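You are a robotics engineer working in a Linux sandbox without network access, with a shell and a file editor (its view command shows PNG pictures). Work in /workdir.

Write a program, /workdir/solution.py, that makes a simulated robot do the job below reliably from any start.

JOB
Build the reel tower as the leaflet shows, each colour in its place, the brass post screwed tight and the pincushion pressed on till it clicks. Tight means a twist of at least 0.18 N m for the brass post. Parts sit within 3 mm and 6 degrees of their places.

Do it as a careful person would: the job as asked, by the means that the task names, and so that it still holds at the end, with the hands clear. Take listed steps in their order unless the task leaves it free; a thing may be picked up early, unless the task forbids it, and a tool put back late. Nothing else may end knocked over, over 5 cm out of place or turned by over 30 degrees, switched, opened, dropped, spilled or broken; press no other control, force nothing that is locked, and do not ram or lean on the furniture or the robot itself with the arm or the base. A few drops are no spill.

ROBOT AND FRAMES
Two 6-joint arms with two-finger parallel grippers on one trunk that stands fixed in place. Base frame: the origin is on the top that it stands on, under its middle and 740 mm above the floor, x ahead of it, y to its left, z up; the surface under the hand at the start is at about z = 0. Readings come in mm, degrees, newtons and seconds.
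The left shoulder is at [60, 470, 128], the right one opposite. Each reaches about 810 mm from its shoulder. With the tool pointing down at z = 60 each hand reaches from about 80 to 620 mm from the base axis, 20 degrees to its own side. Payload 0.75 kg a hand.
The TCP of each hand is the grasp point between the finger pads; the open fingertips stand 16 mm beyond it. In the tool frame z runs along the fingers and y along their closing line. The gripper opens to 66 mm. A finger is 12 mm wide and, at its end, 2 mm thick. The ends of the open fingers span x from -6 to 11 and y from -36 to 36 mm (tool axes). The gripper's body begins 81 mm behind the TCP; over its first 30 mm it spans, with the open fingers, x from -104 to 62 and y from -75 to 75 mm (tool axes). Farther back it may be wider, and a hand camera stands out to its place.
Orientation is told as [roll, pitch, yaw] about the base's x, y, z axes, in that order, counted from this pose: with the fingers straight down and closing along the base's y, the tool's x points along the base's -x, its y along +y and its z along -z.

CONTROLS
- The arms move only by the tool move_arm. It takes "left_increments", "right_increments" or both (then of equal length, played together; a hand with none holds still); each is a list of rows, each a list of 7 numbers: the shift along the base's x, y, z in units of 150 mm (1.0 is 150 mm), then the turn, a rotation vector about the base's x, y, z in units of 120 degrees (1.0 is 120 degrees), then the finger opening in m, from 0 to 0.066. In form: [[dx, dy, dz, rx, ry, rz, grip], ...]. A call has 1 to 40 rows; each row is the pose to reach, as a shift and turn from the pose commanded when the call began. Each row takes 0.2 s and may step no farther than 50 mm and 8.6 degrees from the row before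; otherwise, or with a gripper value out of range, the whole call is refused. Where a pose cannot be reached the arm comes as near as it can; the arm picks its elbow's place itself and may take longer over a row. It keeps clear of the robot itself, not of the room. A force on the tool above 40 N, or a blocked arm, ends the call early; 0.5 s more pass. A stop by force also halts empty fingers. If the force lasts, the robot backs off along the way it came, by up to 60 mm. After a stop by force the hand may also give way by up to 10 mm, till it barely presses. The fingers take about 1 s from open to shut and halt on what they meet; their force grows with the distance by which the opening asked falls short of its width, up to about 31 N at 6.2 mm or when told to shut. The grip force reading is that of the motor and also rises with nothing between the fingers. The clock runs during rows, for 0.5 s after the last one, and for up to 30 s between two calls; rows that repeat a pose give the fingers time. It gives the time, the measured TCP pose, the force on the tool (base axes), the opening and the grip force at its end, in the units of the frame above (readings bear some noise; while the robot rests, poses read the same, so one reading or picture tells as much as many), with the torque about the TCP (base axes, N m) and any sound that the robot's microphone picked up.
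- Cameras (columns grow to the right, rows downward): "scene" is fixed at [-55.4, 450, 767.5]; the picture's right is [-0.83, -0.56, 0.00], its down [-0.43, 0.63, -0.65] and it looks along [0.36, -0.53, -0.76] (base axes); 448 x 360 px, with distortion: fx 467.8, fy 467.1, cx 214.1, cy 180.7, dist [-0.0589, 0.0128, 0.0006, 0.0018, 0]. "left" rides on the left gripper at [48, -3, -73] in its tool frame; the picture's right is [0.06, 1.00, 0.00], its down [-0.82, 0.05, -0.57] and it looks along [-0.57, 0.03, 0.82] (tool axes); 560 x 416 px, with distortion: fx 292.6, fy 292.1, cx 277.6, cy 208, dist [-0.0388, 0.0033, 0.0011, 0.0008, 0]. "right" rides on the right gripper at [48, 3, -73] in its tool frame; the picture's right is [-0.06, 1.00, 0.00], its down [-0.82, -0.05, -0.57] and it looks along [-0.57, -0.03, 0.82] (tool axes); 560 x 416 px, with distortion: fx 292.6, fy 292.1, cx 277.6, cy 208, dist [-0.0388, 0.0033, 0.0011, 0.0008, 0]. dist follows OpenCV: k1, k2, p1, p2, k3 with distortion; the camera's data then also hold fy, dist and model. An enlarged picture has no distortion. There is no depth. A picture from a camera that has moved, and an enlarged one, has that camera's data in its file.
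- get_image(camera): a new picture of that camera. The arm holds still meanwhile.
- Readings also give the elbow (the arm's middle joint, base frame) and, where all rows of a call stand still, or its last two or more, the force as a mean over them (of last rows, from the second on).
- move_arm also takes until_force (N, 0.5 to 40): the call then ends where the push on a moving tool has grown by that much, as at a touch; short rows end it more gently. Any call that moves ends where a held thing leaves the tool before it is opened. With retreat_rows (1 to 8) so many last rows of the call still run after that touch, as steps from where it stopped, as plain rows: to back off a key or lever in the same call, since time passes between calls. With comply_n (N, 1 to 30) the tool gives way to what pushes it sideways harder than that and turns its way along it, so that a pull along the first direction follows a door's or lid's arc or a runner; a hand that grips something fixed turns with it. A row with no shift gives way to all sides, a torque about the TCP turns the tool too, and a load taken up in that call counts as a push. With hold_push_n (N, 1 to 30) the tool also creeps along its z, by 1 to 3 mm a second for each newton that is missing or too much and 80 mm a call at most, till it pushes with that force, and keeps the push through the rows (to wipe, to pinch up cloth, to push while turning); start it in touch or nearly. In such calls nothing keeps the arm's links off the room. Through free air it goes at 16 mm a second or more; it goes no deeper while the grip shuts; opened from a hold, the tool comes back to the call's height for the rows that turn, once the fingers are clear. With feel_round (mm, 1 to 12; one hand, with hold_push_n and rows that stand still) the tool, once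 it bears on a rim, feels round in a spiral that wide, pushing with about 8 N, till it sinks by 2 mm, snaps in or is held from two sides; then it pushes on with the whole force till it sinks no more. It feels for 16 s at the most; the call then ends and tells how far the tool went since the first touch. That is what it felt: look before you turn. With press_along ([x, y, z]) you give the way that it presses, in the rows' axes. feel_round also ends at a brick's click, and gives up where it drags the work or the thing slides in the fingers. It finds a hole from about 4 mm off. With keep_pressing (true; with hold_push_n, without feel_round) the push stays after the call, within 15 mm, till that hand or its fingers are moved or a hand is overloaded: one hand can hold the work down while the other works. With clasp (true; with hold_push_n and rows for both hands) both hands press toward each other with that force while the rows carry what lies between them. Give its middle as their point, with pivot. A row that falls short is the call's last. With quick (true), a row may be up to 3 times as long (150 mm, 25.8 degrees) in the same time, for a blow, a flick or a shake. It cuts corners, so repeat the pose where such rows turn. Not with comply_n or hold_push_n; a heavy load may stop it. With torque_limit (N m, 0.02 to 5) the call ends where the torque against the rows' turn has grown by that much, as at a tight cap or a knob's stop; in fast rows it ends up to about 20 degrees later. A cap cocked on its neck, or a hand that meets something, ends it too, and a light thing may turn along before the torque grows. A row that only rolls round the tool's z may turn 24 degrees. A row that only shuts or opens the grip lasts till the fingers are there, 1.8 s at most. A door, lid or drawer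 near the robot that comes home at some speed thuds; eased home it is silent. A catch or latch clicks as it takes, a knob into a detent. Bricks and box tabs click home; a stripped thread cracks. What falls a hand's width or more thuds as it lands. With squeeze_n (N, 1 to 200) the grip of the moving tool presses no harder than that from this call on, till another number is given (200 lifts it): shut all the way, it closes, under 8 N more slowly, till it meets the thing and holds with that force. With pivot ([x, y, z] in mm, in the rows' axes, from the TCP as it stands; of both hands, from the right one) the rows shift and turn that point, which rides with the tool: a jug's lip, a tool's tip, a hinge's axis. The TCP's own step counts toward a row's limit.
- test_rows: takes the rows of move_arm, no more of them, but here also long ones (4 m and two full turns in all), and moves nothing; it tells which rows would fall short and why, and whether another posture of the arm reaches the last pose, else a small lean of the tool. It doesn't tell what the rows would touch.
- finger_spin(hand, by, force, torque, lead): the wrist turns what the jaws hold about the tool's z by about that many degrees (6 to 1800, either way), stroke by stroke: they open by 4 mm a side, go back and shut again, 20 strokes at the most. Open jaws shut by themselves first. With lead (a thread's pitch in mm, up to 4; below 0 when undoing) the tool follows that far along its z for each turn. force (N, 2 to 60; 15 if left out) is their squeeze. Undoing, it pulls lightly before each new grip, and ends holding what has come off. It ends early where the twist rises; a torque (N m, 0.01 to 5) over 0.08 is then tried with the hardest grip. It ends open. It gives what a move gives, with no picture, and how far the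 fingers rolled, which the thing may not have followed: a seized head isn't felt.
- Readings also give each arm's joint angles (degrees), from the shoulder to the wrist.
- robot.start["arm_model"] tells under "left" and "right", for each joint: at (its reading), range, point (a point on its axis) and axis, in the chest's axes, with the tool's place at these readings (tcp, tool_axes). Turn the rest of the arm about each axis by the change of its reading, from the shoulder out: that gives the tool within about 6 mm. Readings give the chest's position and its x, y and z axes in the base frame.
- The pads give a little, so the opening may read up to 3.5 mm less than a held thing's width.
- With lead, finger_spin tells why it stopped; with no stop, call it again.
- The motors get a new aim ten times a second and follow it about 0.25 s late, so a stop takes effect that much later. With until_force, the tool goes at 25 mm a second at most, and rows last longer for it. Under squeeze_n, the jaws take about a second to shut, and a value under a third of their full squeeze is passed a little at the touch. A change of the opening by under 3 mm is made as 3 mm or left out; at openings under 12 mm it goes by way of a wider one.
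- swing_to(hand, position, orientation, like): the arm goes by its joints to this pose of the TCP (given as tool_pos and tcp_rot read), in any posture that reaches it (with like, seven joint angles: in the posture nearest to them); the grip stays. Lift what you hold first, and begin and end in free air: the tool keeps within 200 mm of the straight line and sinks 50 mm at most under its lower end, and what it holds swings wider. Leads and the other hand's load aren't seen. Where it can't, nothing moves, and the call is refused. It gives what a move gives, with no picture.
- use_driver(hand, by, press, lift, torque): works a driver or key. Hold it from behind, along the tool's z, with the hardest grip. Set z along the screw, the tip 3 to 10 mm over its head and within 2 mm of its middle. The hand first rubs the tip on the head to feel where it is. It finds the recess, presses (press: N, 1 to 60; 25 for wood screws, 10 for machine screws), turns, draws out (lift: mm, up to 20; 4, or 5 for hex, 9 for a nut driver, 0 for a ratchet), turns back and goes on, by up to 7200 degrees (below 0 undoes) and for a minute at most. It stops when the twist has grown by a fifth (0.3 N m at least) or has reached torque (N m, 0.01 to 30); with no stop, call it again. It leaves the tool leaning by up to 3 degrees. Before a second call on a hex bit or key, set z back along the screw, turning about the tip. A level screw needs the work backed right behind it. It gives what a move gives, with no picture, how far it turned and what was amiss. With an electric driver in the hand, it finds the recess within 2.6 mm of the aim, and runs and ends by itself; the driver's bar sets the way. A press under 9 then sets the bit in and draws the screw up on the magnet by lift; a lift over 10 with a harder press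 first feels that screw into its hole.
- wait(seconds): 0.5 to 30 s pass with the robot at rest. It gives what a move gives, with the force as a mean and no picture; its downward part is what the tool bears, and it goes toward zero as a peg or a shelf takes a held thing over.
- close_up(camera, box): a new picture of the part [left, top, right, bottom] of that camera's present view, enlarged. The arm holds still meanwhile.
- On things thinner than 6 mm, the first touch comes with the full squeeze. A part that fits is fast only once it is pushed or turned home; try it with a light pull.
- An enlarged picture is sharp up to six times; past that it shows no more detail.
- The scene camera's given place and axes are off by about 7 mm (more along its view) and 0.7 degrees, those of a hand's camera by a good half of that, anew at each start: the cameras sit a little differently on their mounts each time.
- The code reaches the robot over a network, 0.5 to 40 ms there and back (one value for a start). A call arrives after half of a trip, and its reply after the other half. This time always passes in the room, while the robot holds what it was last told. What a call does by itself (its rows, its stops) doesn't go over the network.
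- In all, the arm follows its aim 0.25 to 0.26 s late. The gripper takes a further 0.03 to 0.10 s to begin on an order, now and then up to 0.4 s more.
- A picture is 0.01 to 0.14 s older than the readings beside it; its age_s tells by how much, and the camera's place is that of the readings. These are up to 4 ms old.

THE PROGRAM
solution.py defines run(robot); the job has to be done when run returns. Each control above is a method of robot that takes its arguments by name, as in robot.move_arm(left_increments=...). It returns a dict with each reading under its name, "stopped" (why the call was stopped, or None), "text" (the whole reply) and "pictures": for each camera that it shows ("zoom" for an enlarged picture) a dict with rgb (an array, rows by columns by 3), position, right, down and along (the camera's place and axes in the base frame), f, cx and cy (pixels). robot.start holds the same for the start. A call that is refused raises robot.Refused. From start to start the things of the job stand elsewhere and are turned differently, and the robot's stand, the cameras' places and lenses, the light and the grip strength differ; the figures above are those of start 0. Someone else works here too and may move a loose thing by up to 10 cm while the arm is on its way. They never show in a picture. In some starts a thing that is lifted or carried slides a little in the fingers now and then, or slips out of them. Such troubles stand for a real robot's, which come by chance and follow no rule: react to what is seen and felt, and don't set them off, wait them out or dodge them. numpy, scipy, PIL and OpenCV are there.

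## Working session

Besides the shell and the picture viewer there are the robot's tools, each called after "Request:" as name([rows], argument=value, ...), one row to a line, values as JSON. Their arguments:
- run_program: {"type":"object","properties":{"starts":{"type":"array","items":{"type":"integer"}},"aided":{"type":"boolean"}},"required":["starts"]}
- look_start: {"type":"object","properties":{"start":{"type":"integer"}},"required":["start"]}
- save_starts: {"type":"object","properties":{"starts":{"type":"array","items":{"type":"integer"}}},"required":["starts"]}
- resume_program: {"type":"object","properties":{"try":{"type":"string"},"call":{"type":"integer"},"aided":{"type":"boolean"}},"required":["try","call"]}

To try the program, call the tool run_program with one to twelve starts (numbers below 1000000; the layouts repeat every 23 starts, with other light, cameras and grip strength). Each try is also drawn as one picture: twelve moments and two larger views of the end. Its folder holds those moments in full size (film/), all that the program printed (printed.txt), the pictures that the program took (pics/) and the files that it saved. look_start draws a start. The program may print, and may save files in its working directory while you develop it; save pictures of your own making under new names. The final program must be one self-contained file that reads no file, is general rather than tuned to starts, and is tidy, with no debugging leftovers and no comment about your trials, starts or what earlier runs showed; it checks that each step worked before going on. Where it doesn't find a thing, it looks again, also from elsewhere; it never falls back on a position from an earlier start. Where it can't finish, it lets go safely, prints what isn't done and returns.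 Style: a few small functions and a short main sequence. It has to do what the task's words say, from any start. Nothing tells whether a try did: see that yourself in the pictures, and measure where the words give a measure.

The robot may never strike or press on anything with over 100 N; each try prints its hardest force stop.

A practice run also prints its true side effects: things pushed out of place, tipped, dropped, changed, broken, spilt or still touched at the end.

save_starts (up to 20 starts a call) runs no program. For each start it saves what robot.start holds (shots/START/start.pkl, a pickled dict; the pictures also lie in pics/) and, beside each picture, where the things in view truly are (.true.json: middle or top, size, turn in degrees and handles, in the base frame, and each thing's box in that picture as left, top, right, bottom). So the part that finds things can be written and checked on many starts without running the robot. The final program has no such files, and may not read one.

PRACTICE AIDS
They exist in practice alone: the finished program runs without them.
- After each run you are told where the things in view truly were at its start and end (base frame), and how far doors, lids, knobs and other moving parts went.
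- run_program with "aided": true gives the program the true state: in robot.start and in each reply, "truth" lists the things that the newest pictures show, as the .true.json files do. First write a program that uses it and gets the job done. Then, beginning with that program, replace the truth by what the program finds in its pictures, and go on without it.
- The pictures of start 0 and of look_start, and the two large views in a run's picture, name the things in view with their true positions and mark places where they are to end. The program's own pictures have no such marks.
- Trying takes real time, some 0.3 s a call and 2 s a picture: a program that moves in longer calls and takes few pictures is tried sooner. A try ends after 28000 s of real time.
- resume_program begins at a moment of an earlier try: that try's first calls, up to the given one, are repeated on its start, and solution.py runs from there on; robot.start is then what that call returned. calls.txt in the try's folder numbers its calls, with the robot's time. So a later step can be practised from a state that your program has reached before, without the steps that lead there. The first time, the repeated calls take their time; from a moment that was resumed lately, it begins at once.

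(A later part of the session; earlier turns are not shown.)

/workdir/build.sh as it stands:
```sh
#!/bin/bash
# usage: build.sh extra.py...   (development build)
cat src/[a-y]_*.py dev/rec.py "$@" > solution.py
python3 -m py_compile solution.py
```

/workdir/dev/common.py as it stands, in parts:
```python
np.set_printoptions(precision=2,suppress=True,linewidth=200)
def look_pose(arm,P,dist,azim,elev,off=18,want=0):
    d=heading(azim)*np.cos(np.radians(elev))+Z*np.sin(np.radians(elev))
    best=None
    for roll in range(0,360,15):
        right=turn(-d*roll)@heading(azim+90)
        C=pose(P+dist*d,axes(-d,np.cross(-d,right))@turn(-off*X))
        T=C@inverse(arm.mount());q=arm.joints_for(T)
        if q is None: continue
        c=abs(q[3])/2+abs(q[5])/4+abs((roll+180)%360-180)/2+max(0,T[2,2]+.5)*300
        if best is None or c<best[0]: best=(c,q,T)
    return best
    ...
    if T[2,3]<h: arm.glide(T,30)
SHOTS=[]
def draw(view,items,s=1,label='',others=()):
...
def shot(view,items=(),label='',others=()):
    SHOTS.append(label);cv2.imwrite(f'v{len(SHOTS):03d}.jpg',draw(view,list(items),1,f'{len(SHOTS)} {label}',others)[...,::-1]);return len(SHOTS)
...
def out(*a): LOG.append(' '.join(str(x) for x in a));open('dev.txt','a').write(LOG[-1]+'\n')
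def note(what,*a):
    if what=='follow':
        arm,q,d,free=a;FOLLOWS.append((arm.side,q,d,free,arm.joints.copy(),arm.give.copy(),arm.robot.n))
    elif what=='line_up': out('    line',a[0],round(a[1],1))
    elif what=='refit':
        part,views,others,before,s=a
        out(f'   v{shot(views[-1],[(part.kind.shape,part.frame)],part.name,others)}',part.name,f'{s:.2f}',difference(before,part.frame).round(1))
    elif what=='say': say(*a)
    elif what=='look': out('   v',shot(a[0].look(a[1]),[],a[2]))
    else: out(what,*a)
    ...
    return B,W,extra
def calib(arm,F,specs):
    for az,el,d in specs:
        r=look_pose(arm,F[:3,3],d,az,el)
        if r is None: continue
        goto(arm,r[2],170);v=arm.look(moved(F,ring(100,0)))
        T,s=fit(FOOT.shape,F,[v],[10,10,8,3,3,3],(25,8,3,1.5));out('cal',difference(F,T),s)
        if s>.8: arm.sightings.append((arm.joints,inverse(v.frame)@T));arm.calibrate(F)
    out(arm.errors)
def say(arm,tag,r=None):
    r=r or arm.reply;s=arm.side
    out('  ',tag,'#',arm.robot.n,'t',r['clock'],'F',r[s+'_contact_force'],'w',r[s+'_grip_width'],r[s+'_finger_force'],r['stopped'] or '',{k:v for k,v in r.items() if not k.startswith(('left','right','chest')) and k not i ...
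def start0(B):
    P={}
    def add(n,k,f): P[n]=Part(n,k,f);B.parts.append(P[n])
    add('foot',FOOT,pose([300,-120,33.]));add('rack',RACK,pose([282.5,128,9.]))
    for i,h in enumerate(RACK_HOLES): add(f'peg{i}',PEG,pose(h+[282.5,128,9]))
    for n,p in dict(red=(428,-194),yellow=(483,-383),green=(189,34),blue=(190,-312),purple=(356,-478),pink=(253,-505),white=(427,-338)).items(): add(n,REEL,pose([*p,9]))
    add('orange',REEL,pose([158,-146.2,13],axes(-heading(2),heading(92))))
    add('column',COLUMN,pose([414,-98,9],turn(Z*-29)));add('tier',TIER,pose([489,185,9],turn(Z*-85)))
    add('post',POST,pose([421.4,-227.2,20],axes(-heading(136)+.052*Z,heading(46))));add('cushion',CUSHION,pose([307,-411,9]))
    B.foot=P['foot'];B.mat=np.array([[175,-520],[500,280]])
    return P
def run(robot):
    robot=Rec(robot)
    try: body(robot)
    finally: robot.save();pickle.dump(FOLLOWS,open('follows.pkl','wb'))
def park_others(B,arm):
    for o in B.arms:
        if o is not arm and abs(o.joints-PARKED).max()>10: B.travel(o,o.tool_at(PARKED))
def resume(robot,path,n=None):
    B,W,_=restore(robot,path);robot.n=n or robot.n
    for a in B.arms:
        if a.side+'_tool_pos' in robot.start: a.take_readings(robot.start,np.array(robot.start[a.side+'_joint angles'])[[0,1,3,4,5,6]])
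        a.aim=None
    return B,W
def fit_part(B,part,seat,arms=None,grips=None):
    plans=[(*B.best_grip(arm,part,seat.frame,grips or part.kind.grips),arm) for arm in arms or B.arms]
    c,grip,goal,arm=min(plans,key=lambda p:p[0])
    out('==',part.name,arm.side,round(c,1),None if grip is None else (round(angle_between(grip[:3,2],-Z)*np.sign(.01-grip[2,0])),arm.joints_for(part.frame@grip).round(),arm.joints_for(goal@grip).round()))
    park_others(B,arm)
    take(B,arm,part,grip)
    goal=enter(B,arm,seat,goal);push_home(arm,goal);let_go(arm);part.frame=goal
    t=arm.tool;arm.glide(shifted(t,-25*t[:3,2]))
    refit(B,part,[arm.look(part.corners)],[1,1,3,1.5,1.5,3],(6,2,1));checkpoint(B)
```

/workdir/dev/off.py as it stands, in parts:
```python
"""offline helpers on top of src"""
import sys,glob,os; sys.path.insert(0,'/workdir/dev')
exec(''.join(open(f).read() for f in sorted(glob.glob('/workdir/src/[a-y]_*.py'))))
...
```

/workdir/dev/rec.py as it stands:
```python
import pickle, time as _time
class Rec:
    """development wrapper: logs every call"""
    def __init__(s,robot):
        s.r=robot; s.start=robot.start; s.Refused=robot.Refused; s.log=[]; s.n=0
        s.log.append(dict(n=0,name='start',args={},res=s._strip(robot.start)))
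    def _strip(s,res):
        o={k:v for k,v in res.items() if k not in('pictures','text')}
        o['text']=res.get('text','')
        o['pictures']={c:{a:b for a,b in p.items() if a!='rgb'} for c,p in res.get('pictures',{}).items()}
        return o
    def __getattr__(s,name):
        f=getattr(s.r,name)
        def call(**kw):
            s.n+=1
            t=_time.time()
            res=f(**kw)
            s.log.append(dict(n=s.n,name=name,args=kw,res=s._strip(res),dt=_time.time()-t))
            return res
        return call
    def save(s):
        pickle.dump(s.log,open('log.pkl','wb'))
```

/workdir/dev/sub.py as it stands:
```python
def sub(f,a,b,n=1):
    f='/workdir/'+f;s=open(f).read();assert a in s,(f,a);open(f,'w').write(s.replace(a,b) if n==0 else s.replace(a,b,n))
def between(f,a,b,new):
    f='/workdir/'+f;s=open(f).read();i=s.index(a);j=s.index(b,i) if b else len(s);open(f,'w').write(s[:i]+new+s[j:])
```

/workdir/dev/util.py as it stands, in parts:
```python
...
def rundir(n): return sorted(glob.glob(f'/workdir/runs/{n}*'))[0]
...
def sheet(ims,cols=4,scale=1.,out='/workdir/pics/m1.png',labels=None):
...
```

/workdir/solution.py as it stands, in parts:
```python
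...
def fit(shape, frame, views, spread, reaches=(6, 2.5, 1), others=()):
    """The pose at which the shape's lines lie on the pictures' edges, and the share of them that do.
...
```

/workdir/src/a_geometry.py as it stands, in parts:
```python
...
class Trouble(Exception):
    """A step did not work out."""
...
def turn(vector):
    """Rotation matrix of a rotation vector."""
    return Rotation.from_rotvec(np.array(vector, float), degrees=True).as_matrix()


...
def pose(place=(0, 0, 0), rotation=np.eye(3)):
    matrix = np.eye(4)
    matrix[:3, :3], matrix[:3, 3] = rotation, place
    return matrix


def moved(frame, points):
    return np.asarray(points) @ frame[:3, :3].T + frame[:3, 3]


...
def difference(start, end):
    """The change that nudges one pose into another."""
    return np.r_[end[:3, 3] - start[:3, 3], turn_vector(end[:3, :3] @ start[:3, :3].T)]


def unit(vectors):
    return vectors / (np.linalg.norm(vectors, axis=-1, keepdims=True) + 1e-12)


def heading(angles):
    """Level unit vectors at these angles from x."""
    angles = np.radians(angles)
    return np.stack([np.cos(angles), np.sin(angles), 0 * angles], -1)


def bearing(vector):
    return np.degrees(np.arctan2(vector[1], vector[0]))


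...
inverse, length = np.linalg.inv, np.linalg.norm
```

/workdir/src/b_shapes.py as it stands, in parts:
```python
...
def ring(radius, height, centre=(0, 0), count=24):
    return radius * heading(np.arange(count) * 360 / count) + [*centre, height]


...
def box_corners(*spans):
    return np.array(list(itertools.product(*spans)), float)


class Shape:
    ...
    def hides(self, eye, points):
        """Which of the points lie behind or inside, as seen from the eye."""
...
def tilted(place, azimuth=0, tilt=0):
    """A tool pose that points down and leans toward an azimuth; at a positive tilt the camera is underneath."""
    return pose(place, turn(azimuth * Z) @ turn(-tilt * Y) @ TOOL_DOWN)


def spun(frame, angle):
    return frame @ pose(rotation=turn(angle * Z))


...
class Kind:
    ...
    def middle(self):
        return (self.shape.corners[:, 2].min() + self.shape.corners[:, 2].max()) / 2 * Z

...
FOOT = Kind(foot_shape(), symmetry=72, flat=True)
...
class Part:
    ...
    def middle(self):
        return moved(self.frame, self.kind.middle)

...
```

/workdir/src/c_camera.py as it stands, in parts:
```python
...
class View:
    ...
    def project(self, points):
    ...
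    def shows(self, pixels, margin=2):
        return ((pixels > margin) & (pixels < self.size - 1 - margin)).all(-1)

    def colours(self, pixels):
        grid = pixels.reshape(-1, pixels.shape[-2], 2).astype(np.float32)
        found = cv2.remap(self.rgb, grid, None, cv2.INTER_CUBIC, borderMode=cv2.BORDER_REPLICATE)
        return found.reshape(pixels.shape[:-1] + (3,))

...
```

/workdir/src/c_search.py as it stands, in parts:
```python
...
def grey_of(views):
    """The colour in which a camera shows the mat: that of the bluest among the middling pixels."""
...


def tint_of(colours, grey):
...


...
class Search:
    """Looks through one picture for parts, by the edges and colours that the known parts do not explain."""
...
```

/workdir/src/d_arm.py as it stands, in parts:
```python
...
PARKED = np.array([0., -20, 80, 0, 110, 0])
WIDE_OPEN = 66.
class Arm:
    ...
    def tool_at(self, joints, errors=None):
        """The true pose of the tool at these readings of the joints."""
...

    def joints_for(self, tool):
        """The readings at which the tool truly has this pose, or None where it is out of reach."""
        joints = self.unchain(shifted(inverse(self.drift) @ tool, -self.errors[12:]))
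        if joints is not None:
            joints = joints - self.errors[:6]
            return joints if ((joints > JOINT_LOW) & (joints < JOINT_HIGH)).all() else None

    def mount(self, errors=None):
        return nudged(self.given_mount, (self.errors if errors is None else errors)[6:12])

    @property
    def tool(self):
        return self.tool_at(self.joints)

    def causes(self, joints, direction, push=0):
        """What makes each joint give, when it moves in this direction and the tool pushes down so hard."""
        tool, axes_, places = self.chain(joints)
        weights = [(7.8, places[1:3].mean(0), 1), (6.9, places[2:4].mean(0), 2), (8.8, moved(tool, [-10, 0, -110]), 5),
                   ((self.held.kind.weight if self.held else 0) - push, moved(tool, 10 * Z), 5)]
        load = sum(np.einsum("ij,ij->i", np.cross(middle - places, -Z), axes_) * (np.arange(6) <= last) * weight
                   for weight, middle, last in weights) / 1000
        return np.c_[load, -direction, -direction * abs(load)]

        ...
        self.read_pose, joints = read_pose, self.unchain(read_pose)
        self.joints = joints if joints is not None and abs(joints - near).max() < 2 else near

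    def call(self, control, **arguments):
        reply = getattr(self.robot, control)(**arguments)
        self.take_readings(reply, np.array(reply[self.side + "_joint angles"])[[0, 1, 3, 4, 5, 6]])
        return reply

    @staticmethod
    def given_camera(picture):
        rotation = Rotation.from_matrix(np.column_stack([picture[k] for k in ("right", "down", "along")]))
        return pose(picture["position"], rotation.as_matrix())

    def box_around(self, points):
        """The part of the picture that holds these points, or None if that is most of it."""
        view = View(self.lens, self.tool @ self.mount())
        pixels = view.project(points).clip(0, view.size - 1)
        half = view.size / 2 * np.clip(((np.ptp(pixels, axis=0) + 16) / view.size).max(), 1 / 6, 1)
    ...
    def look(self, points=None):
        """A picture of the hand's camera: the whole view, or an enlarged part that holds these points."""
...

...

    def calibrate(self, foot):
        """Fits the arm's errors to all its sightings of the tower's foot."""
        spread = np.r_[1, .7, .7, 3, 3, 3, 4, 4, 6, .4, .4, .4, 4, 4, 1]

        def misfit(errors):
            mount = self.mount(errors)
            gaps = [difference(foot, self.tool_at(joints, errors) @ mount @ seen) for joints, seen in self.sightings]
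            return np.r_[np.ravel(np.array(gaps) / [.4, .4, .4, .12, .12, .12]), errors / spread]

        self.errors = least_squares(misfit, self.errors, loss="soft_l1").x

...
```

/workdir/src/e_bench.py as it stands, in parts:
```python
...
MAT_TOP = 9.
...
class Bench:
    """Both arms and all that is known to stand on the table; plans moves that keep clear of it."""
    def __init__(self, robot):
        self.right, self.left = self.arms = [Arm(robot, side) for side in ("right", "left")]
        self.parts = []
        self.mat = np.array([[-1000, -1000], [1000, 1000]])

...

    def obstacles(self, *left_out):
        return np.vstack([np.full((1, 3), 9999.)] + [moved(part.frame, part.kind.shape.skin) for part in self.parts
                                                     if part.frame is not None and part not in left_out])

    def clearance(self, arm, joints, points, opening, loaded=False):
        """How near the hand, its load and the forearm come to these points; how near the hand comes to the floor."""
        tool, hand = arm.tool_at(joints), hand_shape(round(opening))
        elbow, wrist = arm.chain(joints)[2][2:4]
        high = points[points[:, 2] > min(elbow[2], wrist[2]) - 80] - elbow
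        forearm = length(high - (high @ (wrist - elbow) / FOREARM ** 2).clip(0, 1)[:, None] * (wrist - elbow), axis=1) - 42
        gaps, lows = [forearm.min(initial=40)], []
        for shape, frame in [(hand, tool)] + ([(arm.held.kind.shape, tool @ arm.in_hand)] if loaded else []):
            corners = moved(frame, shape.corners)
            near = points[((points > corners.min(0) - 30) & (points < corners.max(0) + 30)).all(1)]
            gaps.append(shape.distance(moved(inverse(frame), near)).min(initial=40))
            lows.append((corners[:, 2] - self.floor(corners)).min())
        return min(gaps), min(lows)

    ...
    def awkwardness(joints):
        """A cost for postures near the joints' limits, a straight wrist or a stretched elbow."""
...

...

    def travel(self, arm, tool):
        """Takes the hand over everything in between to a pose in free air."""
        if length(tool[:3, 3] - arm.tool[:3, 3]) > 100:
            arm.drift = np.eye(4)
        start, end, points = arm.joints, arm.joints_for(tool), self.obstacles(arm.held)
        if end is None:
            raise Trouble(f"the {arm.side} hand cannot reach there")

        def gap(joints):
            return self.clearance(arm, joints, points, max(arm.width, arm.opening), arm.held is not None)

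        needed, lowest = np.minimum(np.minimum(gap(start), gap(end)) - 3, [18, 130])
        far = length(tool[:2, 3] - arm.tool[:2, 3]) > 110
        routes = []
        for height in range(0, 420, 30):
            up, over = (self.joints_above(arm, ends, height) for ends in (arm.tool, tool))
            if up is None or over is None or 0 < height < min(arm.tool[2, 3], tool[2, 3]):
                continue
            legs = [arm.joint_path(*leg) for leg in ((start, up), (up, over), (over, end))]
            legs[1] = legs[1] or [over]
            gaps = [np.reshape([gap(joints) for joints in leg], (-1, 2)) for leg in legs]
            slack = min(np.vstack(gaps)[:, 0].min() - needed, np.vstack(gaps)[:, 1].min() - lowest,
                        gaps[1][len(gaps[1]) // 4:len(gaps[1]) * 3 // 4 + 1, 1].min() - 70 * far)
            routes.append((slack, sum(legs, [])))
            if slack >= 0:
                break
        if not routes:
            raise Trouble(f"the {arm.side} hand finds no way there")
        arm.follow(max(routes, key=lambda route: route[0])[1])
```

```bash
cd /workdir && python3 - <<'EOF'
import sys; sys.path.insert(0,'dev')
from sub import *
f='src/d_arm.py'
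between(f,'    def calibrate(self, foot):','    # Moves','''    def misfits(self, errors, foot):
        """How badly these errors of the arm and this pose of the foot explain its sightings."""
        mount = self.mount(errors)
        gaps = [difference(foot, self.tool_at(joints, errors) @ mount @ seen) / [.4, .4, .4, .12, .12, .12]
                for joints, seen in self.sightings]
        return np.r_[np.ravel(gaps), errors / [1, .7, .7, 3, 3, 3, 4, 4, 6, .4, .4, .4, 3, 3, 1]]

''')
f='src/e_bench.py'
between(f,'        self.parts = []','    def obstacles','''        self.foot = Part("foot", FOOT, "wood")
        self.parts = [self.foot]
        self.mat = None

    def floor(self, points):
        """The height of the mat or the table under these points; till the survey, that of the tallest part."""
        if self.mat is None:
            return np.full(points.shape[:-1], 125.)
        return MAT_TOP * ((points[..., :2] > self.mat[0]) & (points[..., :2] < self.mat[1])).all(-1)

    def known(self, *left_out):
        return [part for part in self.parts if part.frame is not None and part not in left_out]

''')
between(f,'    def obstacles','    def clearance','''    def obstacles(self, *left_out):
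        return np.vstack([np.full((1, 3), 9999.)] + [moved(part.frame, part.kind.shape.skin) for part in self.known(*left_out)])

''')
sub(f,'''    @staticmethod
    def joints_above''','''    def viewpoint(self, arm, point, distance, swing=0, tilt=-15, subject=None):
        """A cost, and a tool pose near this swing and tilt from which the free half of the picture shows a point."""
        from_point, options = pose(-moved(arm.mount(), distance * turn(17 * X) @ Z)), []
        for azimuth, lean in itertools.product(range(-180, 180, 30), range(-30, 61, 15)):
            tool = tilted(point, bearing(point - arm.shoulder) + azimuth, lean) @ from_point
            joints = arm.joints_for(tool)
            if joints is not None:
                options.append((abs(azimuth - swing) / 30 + abs(lean - tilt) / 8 + self.awkwardness(joints) / 2, tool, joints))
        points = self.obstacles(arm.held)
        for cost, tool, joints in sorted(options, key=lambda option: option[0]):
            eye = moved(tool, arm.mount()[:3, 3])
            hidden = any(part.kind.shape.hides(moved(inverse(part.frame), eye), moved(inverse(part.frame), [point + 3 * Z]))[0]
                         for part in self.known(subject, arm.held))
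            if not hidden and min(self.clearance(arm, joints, points, WIDE_OPEN)) > 22:
                return cost, tool
        return np.inf, None

    def look_at(self, point, distance, arms=None, outline=None, **wishes):
        """A picture of a point, by the arm that finds it easiest; None if none can."""
        options = [(*self.viewpoint(arm, point, distance, **wishes), arm) for arm in arms or self.arms]
        _, tool, arm = min(options, key=lambda option: option[0] + option[2].parked)
        if tool is not None:
            arm.opening = WIDE_OPEN
            self.travel(arm, tool)
            return arm.look(outline)

    def park(self, *arms):
        for arm in arms:
            if not arm.parked:
                arm.drift = np.eye(4)
                self.lift_over(arm, arm.tool_at(PARKED))

    @staticmethod
    def joints_above''')
sub(f,'''    def travel(self, arm, tool):
        """Takes the hand over everything in between to a pose in free air."""
        if length(tool[:3, 3] - arm.tool[:3, 3]) > 100:
            arm.drift = np.eye(4)
''','''    def travel(self, arm, tool):
        """Takes one hand to a pose in free air, with the other out of its way."""
        self.park(*(other for other in self.arms if other is not arm))
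        if length(tool[:3, 3] - arm.tool[:3, 3]) > 100:
            arm.drift = np.eye(4)
        self.lift_over(arm, tool)

    def lift_over(self, arm, tool):
        """Takes the hand over everything in between to a pose."""
''')
f='src/d_arm.py'
sub(f,'''    def causes(self''','''    @property
    def parked(self):
        return abs(self.joints - PARKED).max() < 5

    def causes(self''')
EOF
cat > src/e_looking.py <<'EOF'


# ------------------------------------------------------------------ looking

TABLE = np.array([[0, -600], [520, 400]])


def on_table(points, margin=0):
    return ((points[..., :2] >= TABLE[0] - margin) & (points[..., :2] <= TABLE[1] + margin)).all(-1)


def foot_in(bench, view):
    """The pose at which a picture shows the foot, turned as its diamond tells, or None."""
    guesses = Search(view, []).guesses(bench.foot, lambda place: MAT_TOP, lambda places: on_table(places, 50), 4)
    for _, frame in sorted(guesses, key=lambda guess: -guess[0])[:4]:
        frame, _ = fit(FOOT.shape, frame, [view], [5, 5, 10, 4, 4, 4], (12, 5))
        pixels = view.project(moved(frame, -69 * heading(np.arange(5) * 72.)))
        redness = tint_of(view.colours(pixels), view.grey)[:, 0]
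        frame, support = fit(FOOT.shape, spun(frame, 72 * redness.argmin()), [view], [3, 3, 5, 2, 2, 2], (5, 2.5, 1.2))
        note("foot", view, frame, support, redness)  # dev
        if support > .8 and view.shows(pixels).all() and redness.min() < np.median(redness) - .3:
            return frame


def add_sighting(bench, arm, view):
    """Fits the foot's place and the errors of both arms to all sightings of the foot, this picture's too."""
    view.grey = arm.grey = grey_of([view]) if arm.grey is None else arm.grey
    seen = foot_in(bench, view)
    if seen is None:
        return
    arm.sightings.append((arm.joints, inverse(view.frame) @ seen))
    rough = seen if bench.foot.frame is None else bench.foot.frame

    def foot_at(values):
        return pose([values[30], values[31], MAT_TOP + 24], turn(values[32] * Z))

    def misfits(values):
        return np.r_[bench.right.misfits(values[:15], foot_at(values)), bench.left.misfits(values[15:30], foot_at(values))]

    start = np.r_[bench.right.errors, bench.left.errors, rough[:2, 3], bearing(rough[:3, 0])]
    values = least_squares(misfits, start, loss="soft_l1" if len(arm.sightings) > 3 else "linear", max_nfev=6).x
    bench.right.errors, bench.left.errors, bench.foot.frame = values[:15], values[15:30], foot_at(values)
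    note("calibrated", arm.side, values[30:], arm.errors, abs(misfits(values)).max())  # dev


def calibrate(bench):
    """Finds the tower's foot and has both hands look at it from several sides."""
    for place in [(300, -60), (300, -240), (300, 120), (170, -100), (430, -100)]:
        view = bench.look_at(np.array([*place, 40.]), 340, [bench.right])
        if view is not None:
            add_sighting(bench, bench.right, view)
        if bench.foot.frame is not None:
            break
    else:
        raise Trouble("the tower's foot is not to be seen")
    wishes = [(300, 0, 15), (270, -60, 15), (250, -90, -15), (250, 0, -30), (250, 90, -15), (270, 60, 15), (330, 0, 45), (250, 0, 0)]
    for arm in bench.arms:
        for distance, swing, tilt in wishes:
            view = bench.look_at(bench.foot.frame[:3, 3], distance, [arm], moved(bench.foot.frame, ring(100, 0)) if arm.sightings else None,
                                 swing=swing, tilt=tilt)
            if view is not None:
                add_sighting(bench, arm, view)
        if len(arm.sightings) < 2:
            raise Trouble(f"the {arm.side} hand cannot make out the tower's foot")


def sweep(bench, places):
    """Pictures that between them show each of these places on the table, and what may stand there."""
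    views = []
    while len(places):
        near = length(places[:, None] - places, axis=2) < 140
        arm = min(bench.arms, key=lambda arm: arm.parked)
        target = places[np.argmax(near.sum(1) - length(places - arm.tool[:3, 3], axis=1) / 25)]
        view = bench.look_at(target + 50 * Z, 290)
        done = length(places - target, axis=1) < 30
        if view is not None:
            views.append(view)
            around = (places[:, None] + np.r_[ring(25, 0, count=4), [55 * Z]]).reshape(-1, 3)
            shown = view.shows(view.project(around)) & ~view.hidden(around) & (unit(view.eye - around)[:, 2] > .72)
            done |= shown.reshape(len(places), -1).all(1)
        places = places[~done]
    return views


def table_places(bench):
    """A grid over the table, but for the trunk and the arms' bases."""
    places = box_corners(*(np.arange(low + 20, high, 48) for low, high in TABLE.T), [0])
    bases = np.array([[0, 0], *(arm.shoulder[:2] for arm in bench.arms)])
    return places[(length(places[:, None, :2] - bases, axis=2) > [70, 100, 100]).all(1)]
EOF
python3 - <<'EOF'
import sys; sys.path.insert(0,'/workdir/dev')
from sub import *
f='/workdir/dev/common.py'
between(f,'def look_pose','SHOTS=[]','')
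between(f,'def calib(','def say(','')
between(f,'def start0(','def run(','')
between(f,'def park_others','def resume','')
s=open(f).read();s=s[:s.index('def fit_part')];open(f,'w').write(s)
sub(f,"    elif what=='say'","""    elif what=='foot': out(f'   v{shot(a[0],[(FOOT.shape,a[1])],"foot")} foot',round(a[2],2),a[1][:3,3],a[3])
    elif what=='say'""")
s=open(f).read()+'''def pack(v): return dict(rgb=v.rgb.astype('u1'),f=v.focal[0],fy=v.focal[1],cx=v.middle[0],cy=v.middle[1],dist=v.distortion),v.frame,v.occluders[0][1],v.grey
''';open(f,'w').write(s)
EOF
cat > dev/exp7.py <<'EOF'
def body(robot):
    B=Bench(robot)
    calibrate(B);out('t',B.right.reply['clock'],B.left.reply['clock'])
    V=sweep(B,table_places(B));out(len(V),'t',B.right.reply['clock'],B.left.reply['clock'])
    pickle.dump(([pack(v) for v in V],B.foot.frame,[a.errors for a in B.arms]),open('survey.pkl','wb'))
    a=B.right;a.opening=66
    B.travel(a,tilted([430,-200,230],0,10))
    v=a.look();shot(v)
    v=a.look(box_corners((535,600),(-290,-180),(0,90)));shot(v)
EOF
mv src/e_looking.py src/e2_looking.py; mv src/e2_looking.py src/f_looking.py; mv src/f_handling.py src/g_handling.py; ./build.sh dev/common.py dev/exp7.py; ls src; cat dev/sub.py
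```

```text
a_geometry.py
b_shapes.py
c_camera.py
c_search.py
d_arm.py
e_bench.py
f_looking.py
g_handling.py
def sub(f,a,b,n=1):
    f='/workdir/'+f;s=open(f).read();assert a in s,(f,a);open(f,'w').write(s.replace(a,b) if n==0 else s.replace(a,b,n))
def between(f,a,b,new):
    f='/workdir/'+f;s=open(f).read();i=s.index(a);j=s.index(b,i) if b else len(s);open(f,'w').write(s[:i]+new+s[j:])Traceback (most recent call last):
  File "<stdin>", line 4, in <module>
  File "/workdir/dev/sub.py", line 4, in between
    f='/workdir/'+f;s=open(f).read();i=s.index(a);j=s.index(b,i) if b else len(s);open(f,'w').write(s[:i]+new+s[j:])
                      ~~~~^^^
FileNotFoundError: [Errno 2] No such file or directory: '/workdir//workdir/dev/common.py'
```

Request:
run_program(starts=[10], aided=true)

```text
start 10: the program crashed; ended at 161 s after 83 calls; force stops 0; side effects: none; picture: runs/018_start10/film.png
truly, at the start (base frame, mm): reel peg middle [255.0, 200.0, 40.0], turned -90.0 degrees; silk reel middle [474.0, -81.0, 31.0], turned -29.0 degrees; reel peg middle [255.0, 152.0, 40.0], turned -90.0 degrees; reel peg middle [255.0, 104.0, 40.0], turned -90.0 degrees; silk reel middle [401.0, -407.0, 31.0], turned -115.0 degrees; reel peg middle [255.0, 56.0, 40.0], turned -90.0 degrees; silk reel middle [232.0, -351.0, 31.0], turned 25.0 degrees; reel peg middle [310.0, 200.0, 40.0], turned -90.0 degrees; silk reel middle [243.0, -245.0, 31.0], turned -142.0 degrees; reel peg middle [310.0, 152.0, 40.0], turned -90.0 degrees; silk reel middle [364.0, -351.0, 31.0], turned 126.0 degrees; reel peg middle [310.0, 104.0, 40.0], turned -90.0 degrees; silk reel middle [143.0, -201.0, 22.0], turned -51.0 degrees; reel peg middle [310.0, 56.0,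 40.0], turned -90.0 degrees; silk reel middle [416.0, -123.0, 31.0], turned -87.0 degrees; tower column middle [492.0, 104.0, 67.0], turned -16.0 degrees
truly, at the end (base frame, mm): reel peg middle [255.0, 200.0, 40.0], turned -90.0 degrees; silk reel middle [474.0, -81.0, 31.0], turned -29.0 degrees; reel peg middle [255.0, 152.0, 40.0], turned -90.0 degrees; reel peg middle [255.0, 104.0, 40.0], turned -90.0 degrees; silk reel middle [401.0, -407.0, 31.0], turned -115.0 degrees; reel peg middle [255.0, 56.0, 40.0], turned -90.0 degrees; reel peg middle [310.0, 200.0, 40.0], turned -90.0 degrees; silk reel middle [243.0, -245.0, 31.0], turned -142.0 degrees; reel peg middle [310.0, 152.0, 40.0], turned -90.0 degrees; silk reel middle [364.0, -351.0, 31.0], turned 126.0 degrees; reel peg middle [310.0, 104.0, 40.0], turned -90.0 degrees; silk reel middle [143.0, -201.0, 22.0], turned -51.0 degrees; reel peg middle [310.0, 56.0, 40.0], turned -90.0 degrees; silk reel middle [416.0, -123.0, 31.0], turned -87.0 degrees; tower column middle [492.0, 104.0, 67.0], turned -16.0 degrees; upper tier middle [388.0, 259.0, 16.0], turned 115.0 degrees
Traceback (most recent call last):
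  File "solution.py", line 1338, in run
    try: body(robot)
         ~~~~^^^^^^^
  File "solution.py", line 1362, in body
    pickle.dump(([pack(v) for v in V],B.foot.frame,[a.errors for a in B.arms]),open('survey.pkl','wb'))
                  ^^^^
NameError: name 'pack' is not defined
```

```bash
cd /workdir && python3 - <<'EOF'
import sys; sys.path.insert(0,'/workdir/dev')
from sub import *
f='dev/common.py'
between(f,'def look_pose','SHOTS=[]','')
between(f,'def calib(','def say(','')
between(f,'def start0(','def run(','')
between(f,'def park_others','def resume','')
between(f,'def fit_part',None,'''def pack(v): return dict(rgb=v.rgb.astype('u1'),f=v.focal[0],fy=v.focal[1],cx=v.middle[0],cy=v.middle[1],dist=v.distortion),v.frame,v.occluders[0][1],v.grey
''')
sub(f,"    elif what=='say'","""    elif what=='foot': out(f'   v{shot(a[0],[(FOOT.shape,a[1])],"foot")} foot',round(a[2],2),a[1][:3,3],a[3])
    elif what=='say'""")
EOF
grep -v '^ \[\|^foot' runs/018_start10/dev.txt | cut -c1-220; grep -A3 '^foot' runs/018_start10/dev.txt | grep '\]\]' | cut -c1-200; python3 -c "
import sys; sys.path.insert(0,'dev')
from util import *
fs=sorted(glob.glob(rundir('018')+'/pics/*.png'))[3:];print(len(fs))
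sheet(fs,7,.45)
"
```

```text
calibrated right [ 290.49 -108.69    3.93] [ 0.    0.42  0.29  4.26 -0.   -0.05 -0.02 -0.14  4.1  -0.08  0.02  0.    0.    0.   -0.11] 1.419309690637144
calibrated right [ 290.15 -112.65    1.58] [ 0.    0.26  0.19  4.12  0.18  2.29  0.92 -0.84  5.79 -0.17  0.01  0.05 -0.    0.   -0.06] 1.3748159035642111
calibrated right [ 292.45 -110.98    1.49] [-0.   -0.18  0.13  3.9   0.1   2.37 -3.21 -1.2   7.91 -0.34  0.58  0.05  0.   -0.   -0.38] 1.4454534138406094
calibrated right [ 292.37 -110.62    1.39] [-0.   -0.09 -0.27  3.93  0.4   2.45 -3.77 -0.9   9.07 -0.34  0.62  0.04 -0.    0.   -0.27] 1.9415695369137609
calibrated left [ 300.42 -114.93    0.13] [ 0.4   0.16  0.06 -1.19 -1.61  3.85  0.24 -1.65  1.99 -0.07 -0.03 -0.05 -0.84 -0.41 -0.06] 1.6321003581263938
calibrated left [ 300.99 -116.95    0.14] [ 0.57 -0.09 -0.11 -1.63 -0.91  4.08 -4.33 -2.53  6.44  0.29 -0.26 -0.05 -0.98  1.1  -0.09] 1.6291849839829808
calibrated left [ 300.46 -117.35    0.29] [ 0.79 -0.09 -0.1  -1.72 -1.07  4.41 -4.54 -1.9   6.4   0.3  -0.13 -0.06 -1.05  1.8  -0.04] 1.6324620385324806
calibrated left [ 300.69 -117.51    0.25] [ 0.77 -0.09 -0.09 -1.68 -1.08  4.39 -4.61 -1.8   6.32  0.31 -0.1  -0.03 -0.78  1.69  0.03] 1.920508077158587
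calibrated left [ 301.46 -117.88    0.1 ] [ 0.65 -0.1  -0.16 -1.55 -1.07  4.12 -4.94 -1.68  6.87  0.27 -0.01 -0.03 -0.77  1.54  0.09] 1.9179233020773268
calibrated left [ 301.43 -117.84    0.11] [ 0.66 -0.11 -0.14 -1.55 -1.08  4.13 -4.94 -1.69  6.76  0.27 -0.01 -0.03 -0.77  1.52  0.08] 1.918074237836862
t 46.2 93.1
18 t 157.9 160.8
 [   0.      0.      0.      1.  ]] 0.9758064516129032 [-0.88  0.16  0.2   0.16  0.15]
 [   0.      0.      0.      1.  ]] 0.23897058823529413 [0.17 0.17 0.17 0.16 0.14]
 [   0.      0.      0.      1.  ]] 0.2977941176470588 [0.17 0.18 0.18 0.18 0.14]
 [   0.      0.      0.      1.  ]] 0.5367647058823529 [0.18 0.17 0.17 0.16 0.16]
 [   0.      0.      0.      1.  ]] 0.15300546448087432 [ 0.09  0.02  0.18  0.15 -0.  ]
 [   0.      0.      0.      1.  ]] 0.22794117647058823 [0.18 0.16 0.16 0.18 0.19]
 [   0.      0.      0.      1.  ]] 0.2610294117647059 [0.18 0.18 0.17 0.16 0.17]
 [   0.      0.      0.      1.  ]] 0.23897058823529413 [0.19 0.17 0.17 0.18 0.16]
 [   0.      0.      0.      1.  ]] 0.1037037037037037 [0.16 0.02 0.17 0.19 0.16]
 [   0.      0.      0.      1.  ]] 0.08646616541353383 [0.19 0.25 0.02 0.17 0.18]
 [   0.      0.      0.      1.  ]] 0.12546125461254612 [0.17 0.18 0.16 0.19 0.18]
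 [   0.      0.      0.      1.  ]] 0.1839080459770115 [0.16 0.03 0.15 0.18 0.17]
 [   0.      0.      0.      1.  ]] 0.17358490566037735 [0.17 0.15 0.16 0.2  0.19]
 [   0.      0.      0.      1.  ]] 0.9962825278810409 [-0.87  0.15  0.18  0.15  0.15]
 [   0.      0.      0.      1.  ]] 1.0 [-0.86  0.16  0.19  0.15  0.13]
 [   0.      0.      0.      1.  ]] 0.08235294117647059 [0.07 0.02 0.14 0.13 0.14]
 [   0.      0.      0.      1.  ]] 0.14705882352941177 [0.01 0.15 0.16 0.12 0.13]
 [   0.      0.      0.      1.  ]] 0.06 [-0.01  0.02  0.01  0.17  0.14]
 [   0.      0.      0.      1.  ]] 0.08267716535433071 [0.   0.16 0.17 0.13 0.11]
 [  0.     0.     0.     1.  ]] 0.5 [0.06 0.2  0.11 0.31 0.16]
 [  0.     0.     0.     1.  ]] 0.3617021276595745 [0.19 0.19 0.16 0.16 0.03]
 [   0.      0.      0.      1.  ]] 0.23529411764705882 [ 0.23  0.22  0.15  0.18 -0.17]
 [  0.     0.     0.     1.  ]] 0.3409090909090909 [0.11 0.22 0.17 0.11 0.09]
 [   0.      0.      0.      1.  ]] 0.5115384615384615 [ 0.19  0.17  0.18  0.17 -0.72]
 [   0.      0.      0.      1.  ]] 1.0 [-0.75  0.16  0.19  0.15  0.15]
 [   0.      0.      0.      1.  ]] 0.9411764705882353 [ 0.16  0.19  0.17  0.16 -0.94]
 [   0.      0.      0.      1.  ]] 0.2610294117647059 [ 0.18  0.17  0.18  0.17 -0.97]
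 [   0.      0.      0.      1.  ]] 0.22426470588235295 [ 0.17  0.18  0.17  0.19 -0.79]
 [   0.      0.      0.      1.  ]] 0.9926470588235294 [-0.98  0.16  0.19  0.18  0.17]
 [   0.      0.      0.      1.  ]] 0.9961977186311787 [-0.94  0.17  0.19  0.16  0.16]
 [   0.      0.      0.      1.  ]] 0.9774436090225563 [-0.99  0.16  0.19  0.16  0.17]
 [   0.      0.      0.      1.  ]] 1.0 [-0.93  0.16  0.19  0.17  0.16]
 [   0.      0.      0.      1.  ]] 0.5257352941176471 [ 0.19  0.16  0.18  0.18 -0.88]
 [   0.      0.      0.      1.  ]] 0.24632352941176472 [0.18 0.18 0.16 0.16 0.17]
 [   0.      0.      0.      1.  ]] 0.4485294117647059 [0.17 0.16 0.18 0.16 0.17]
 [   0.      0.      0.      1.  ]] 0.5183823529411765 [-0.88  0.17  0.17  0.18  0.18]
 [   0.      0.      0.      1.  ]] 0.19852941176470587 [-0.01 -0.01 -0.    0.17  0.16]
 [  0.     0.     0.     1.  ]] 0.20955882352941177 [0.19 0.15 0.16 0.21 0.18]
 [   0.      0.      0.      1.  ]] 0.3254437869822485 [ 0.19  0.16  0.27  0.06 -0.01]
 [   0.      0.      0.      1.  ]] 0.1875 [ 0.16 -0.01 -0.    0.01  0.17]
 [   0.      0.      0.      1.  ]] 0.9740740740740741 [-0.99  0.17  0.18  0.16  0.16]
35
```

View /workdir/pics/m1.png

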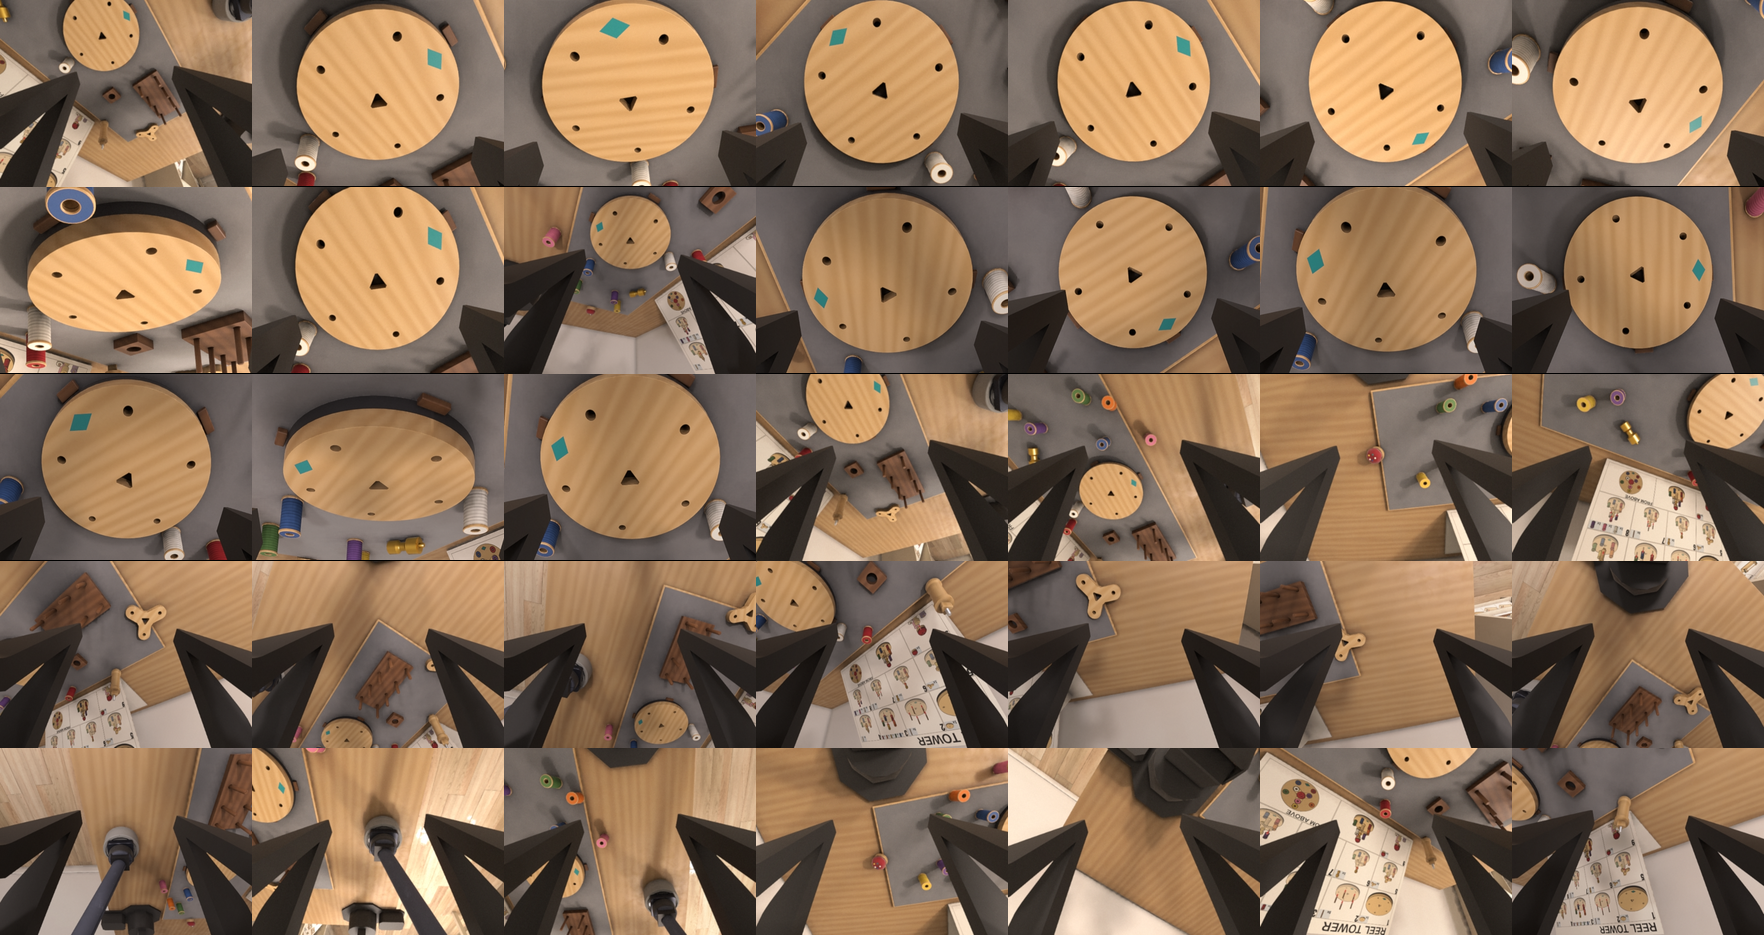

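```bash
cd /workdir
python3 - <<'EOF'
import sys; sys.path.insert(0,'/workdir/dev')
from sub import *
f='src/f_looking.py'
sub(f,'''    guesses = Search(view, []).guesses(bench.foot, lambda place: MAT_TOP, lambda places: on_table(places, 50), 4)
    for _, frame in sorted(guesses, key=lambda guess: -guess[0])[:4]:
        frame, _ = fit(FOOT.shape, frame, [view], [5, 5, 10, 4, 4, 4], (12, 5))
''','''    guesses = Search(view, []).guesses(bench.foot, lambda place: MAT_TOP, lambda places: on_table(places, 150), 5)
    frames = [frame for _, frame in sorted(guesses, key=lambda guess: -guess[0])[:5]]
    for frame in [part.frame for part in bench.known() if part is bench.foot] + frames:
        frame, _ = fit(FOOT.shape, frame, [view], [8, 8, 10, 4, 4, 4], (25, 10, 4))
''')
sub(f,'TABLE = np.array([[0, -600], [520, 400]])','TABLE = np.array([[90, -580], [520, 330]])')
sub(f,'''def table_places(bench):
    """A grid over the table, but for the trunk and the arms' bases."""
    places = box_corners(*(np.arange(low + 20, high, 48) for low, high in TABLE.T), [0])''','''def table_places(bench, margin=0):
    """A grid over the table, but for the trunk and the arms' bases."""
    places = box_corners(*(np.arange(low + 20 - margin, high + margin, 48) for low, high in TABLE.T), [0])''')
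sub(f,'[70, 100, 100]','[70, 125, 125]')
sub(f,'wishes = [(300, 0, 15), (270, -60, 15), (250, -90, -15), (250, 0, -30), (250, 90, -15), (270, 60, 15), (330, 0, 45), (250, 0, 0)]','wishes = [(300, 0, 15), (270, -60, 15), (250, -90, -15), (250, 0, -30), (250, 90, -15), (270, 60, 15), (330, 0, 30)]')
EOF
./build.sh dev/common.py dev/exp7.py
```

```text
(no output)
```

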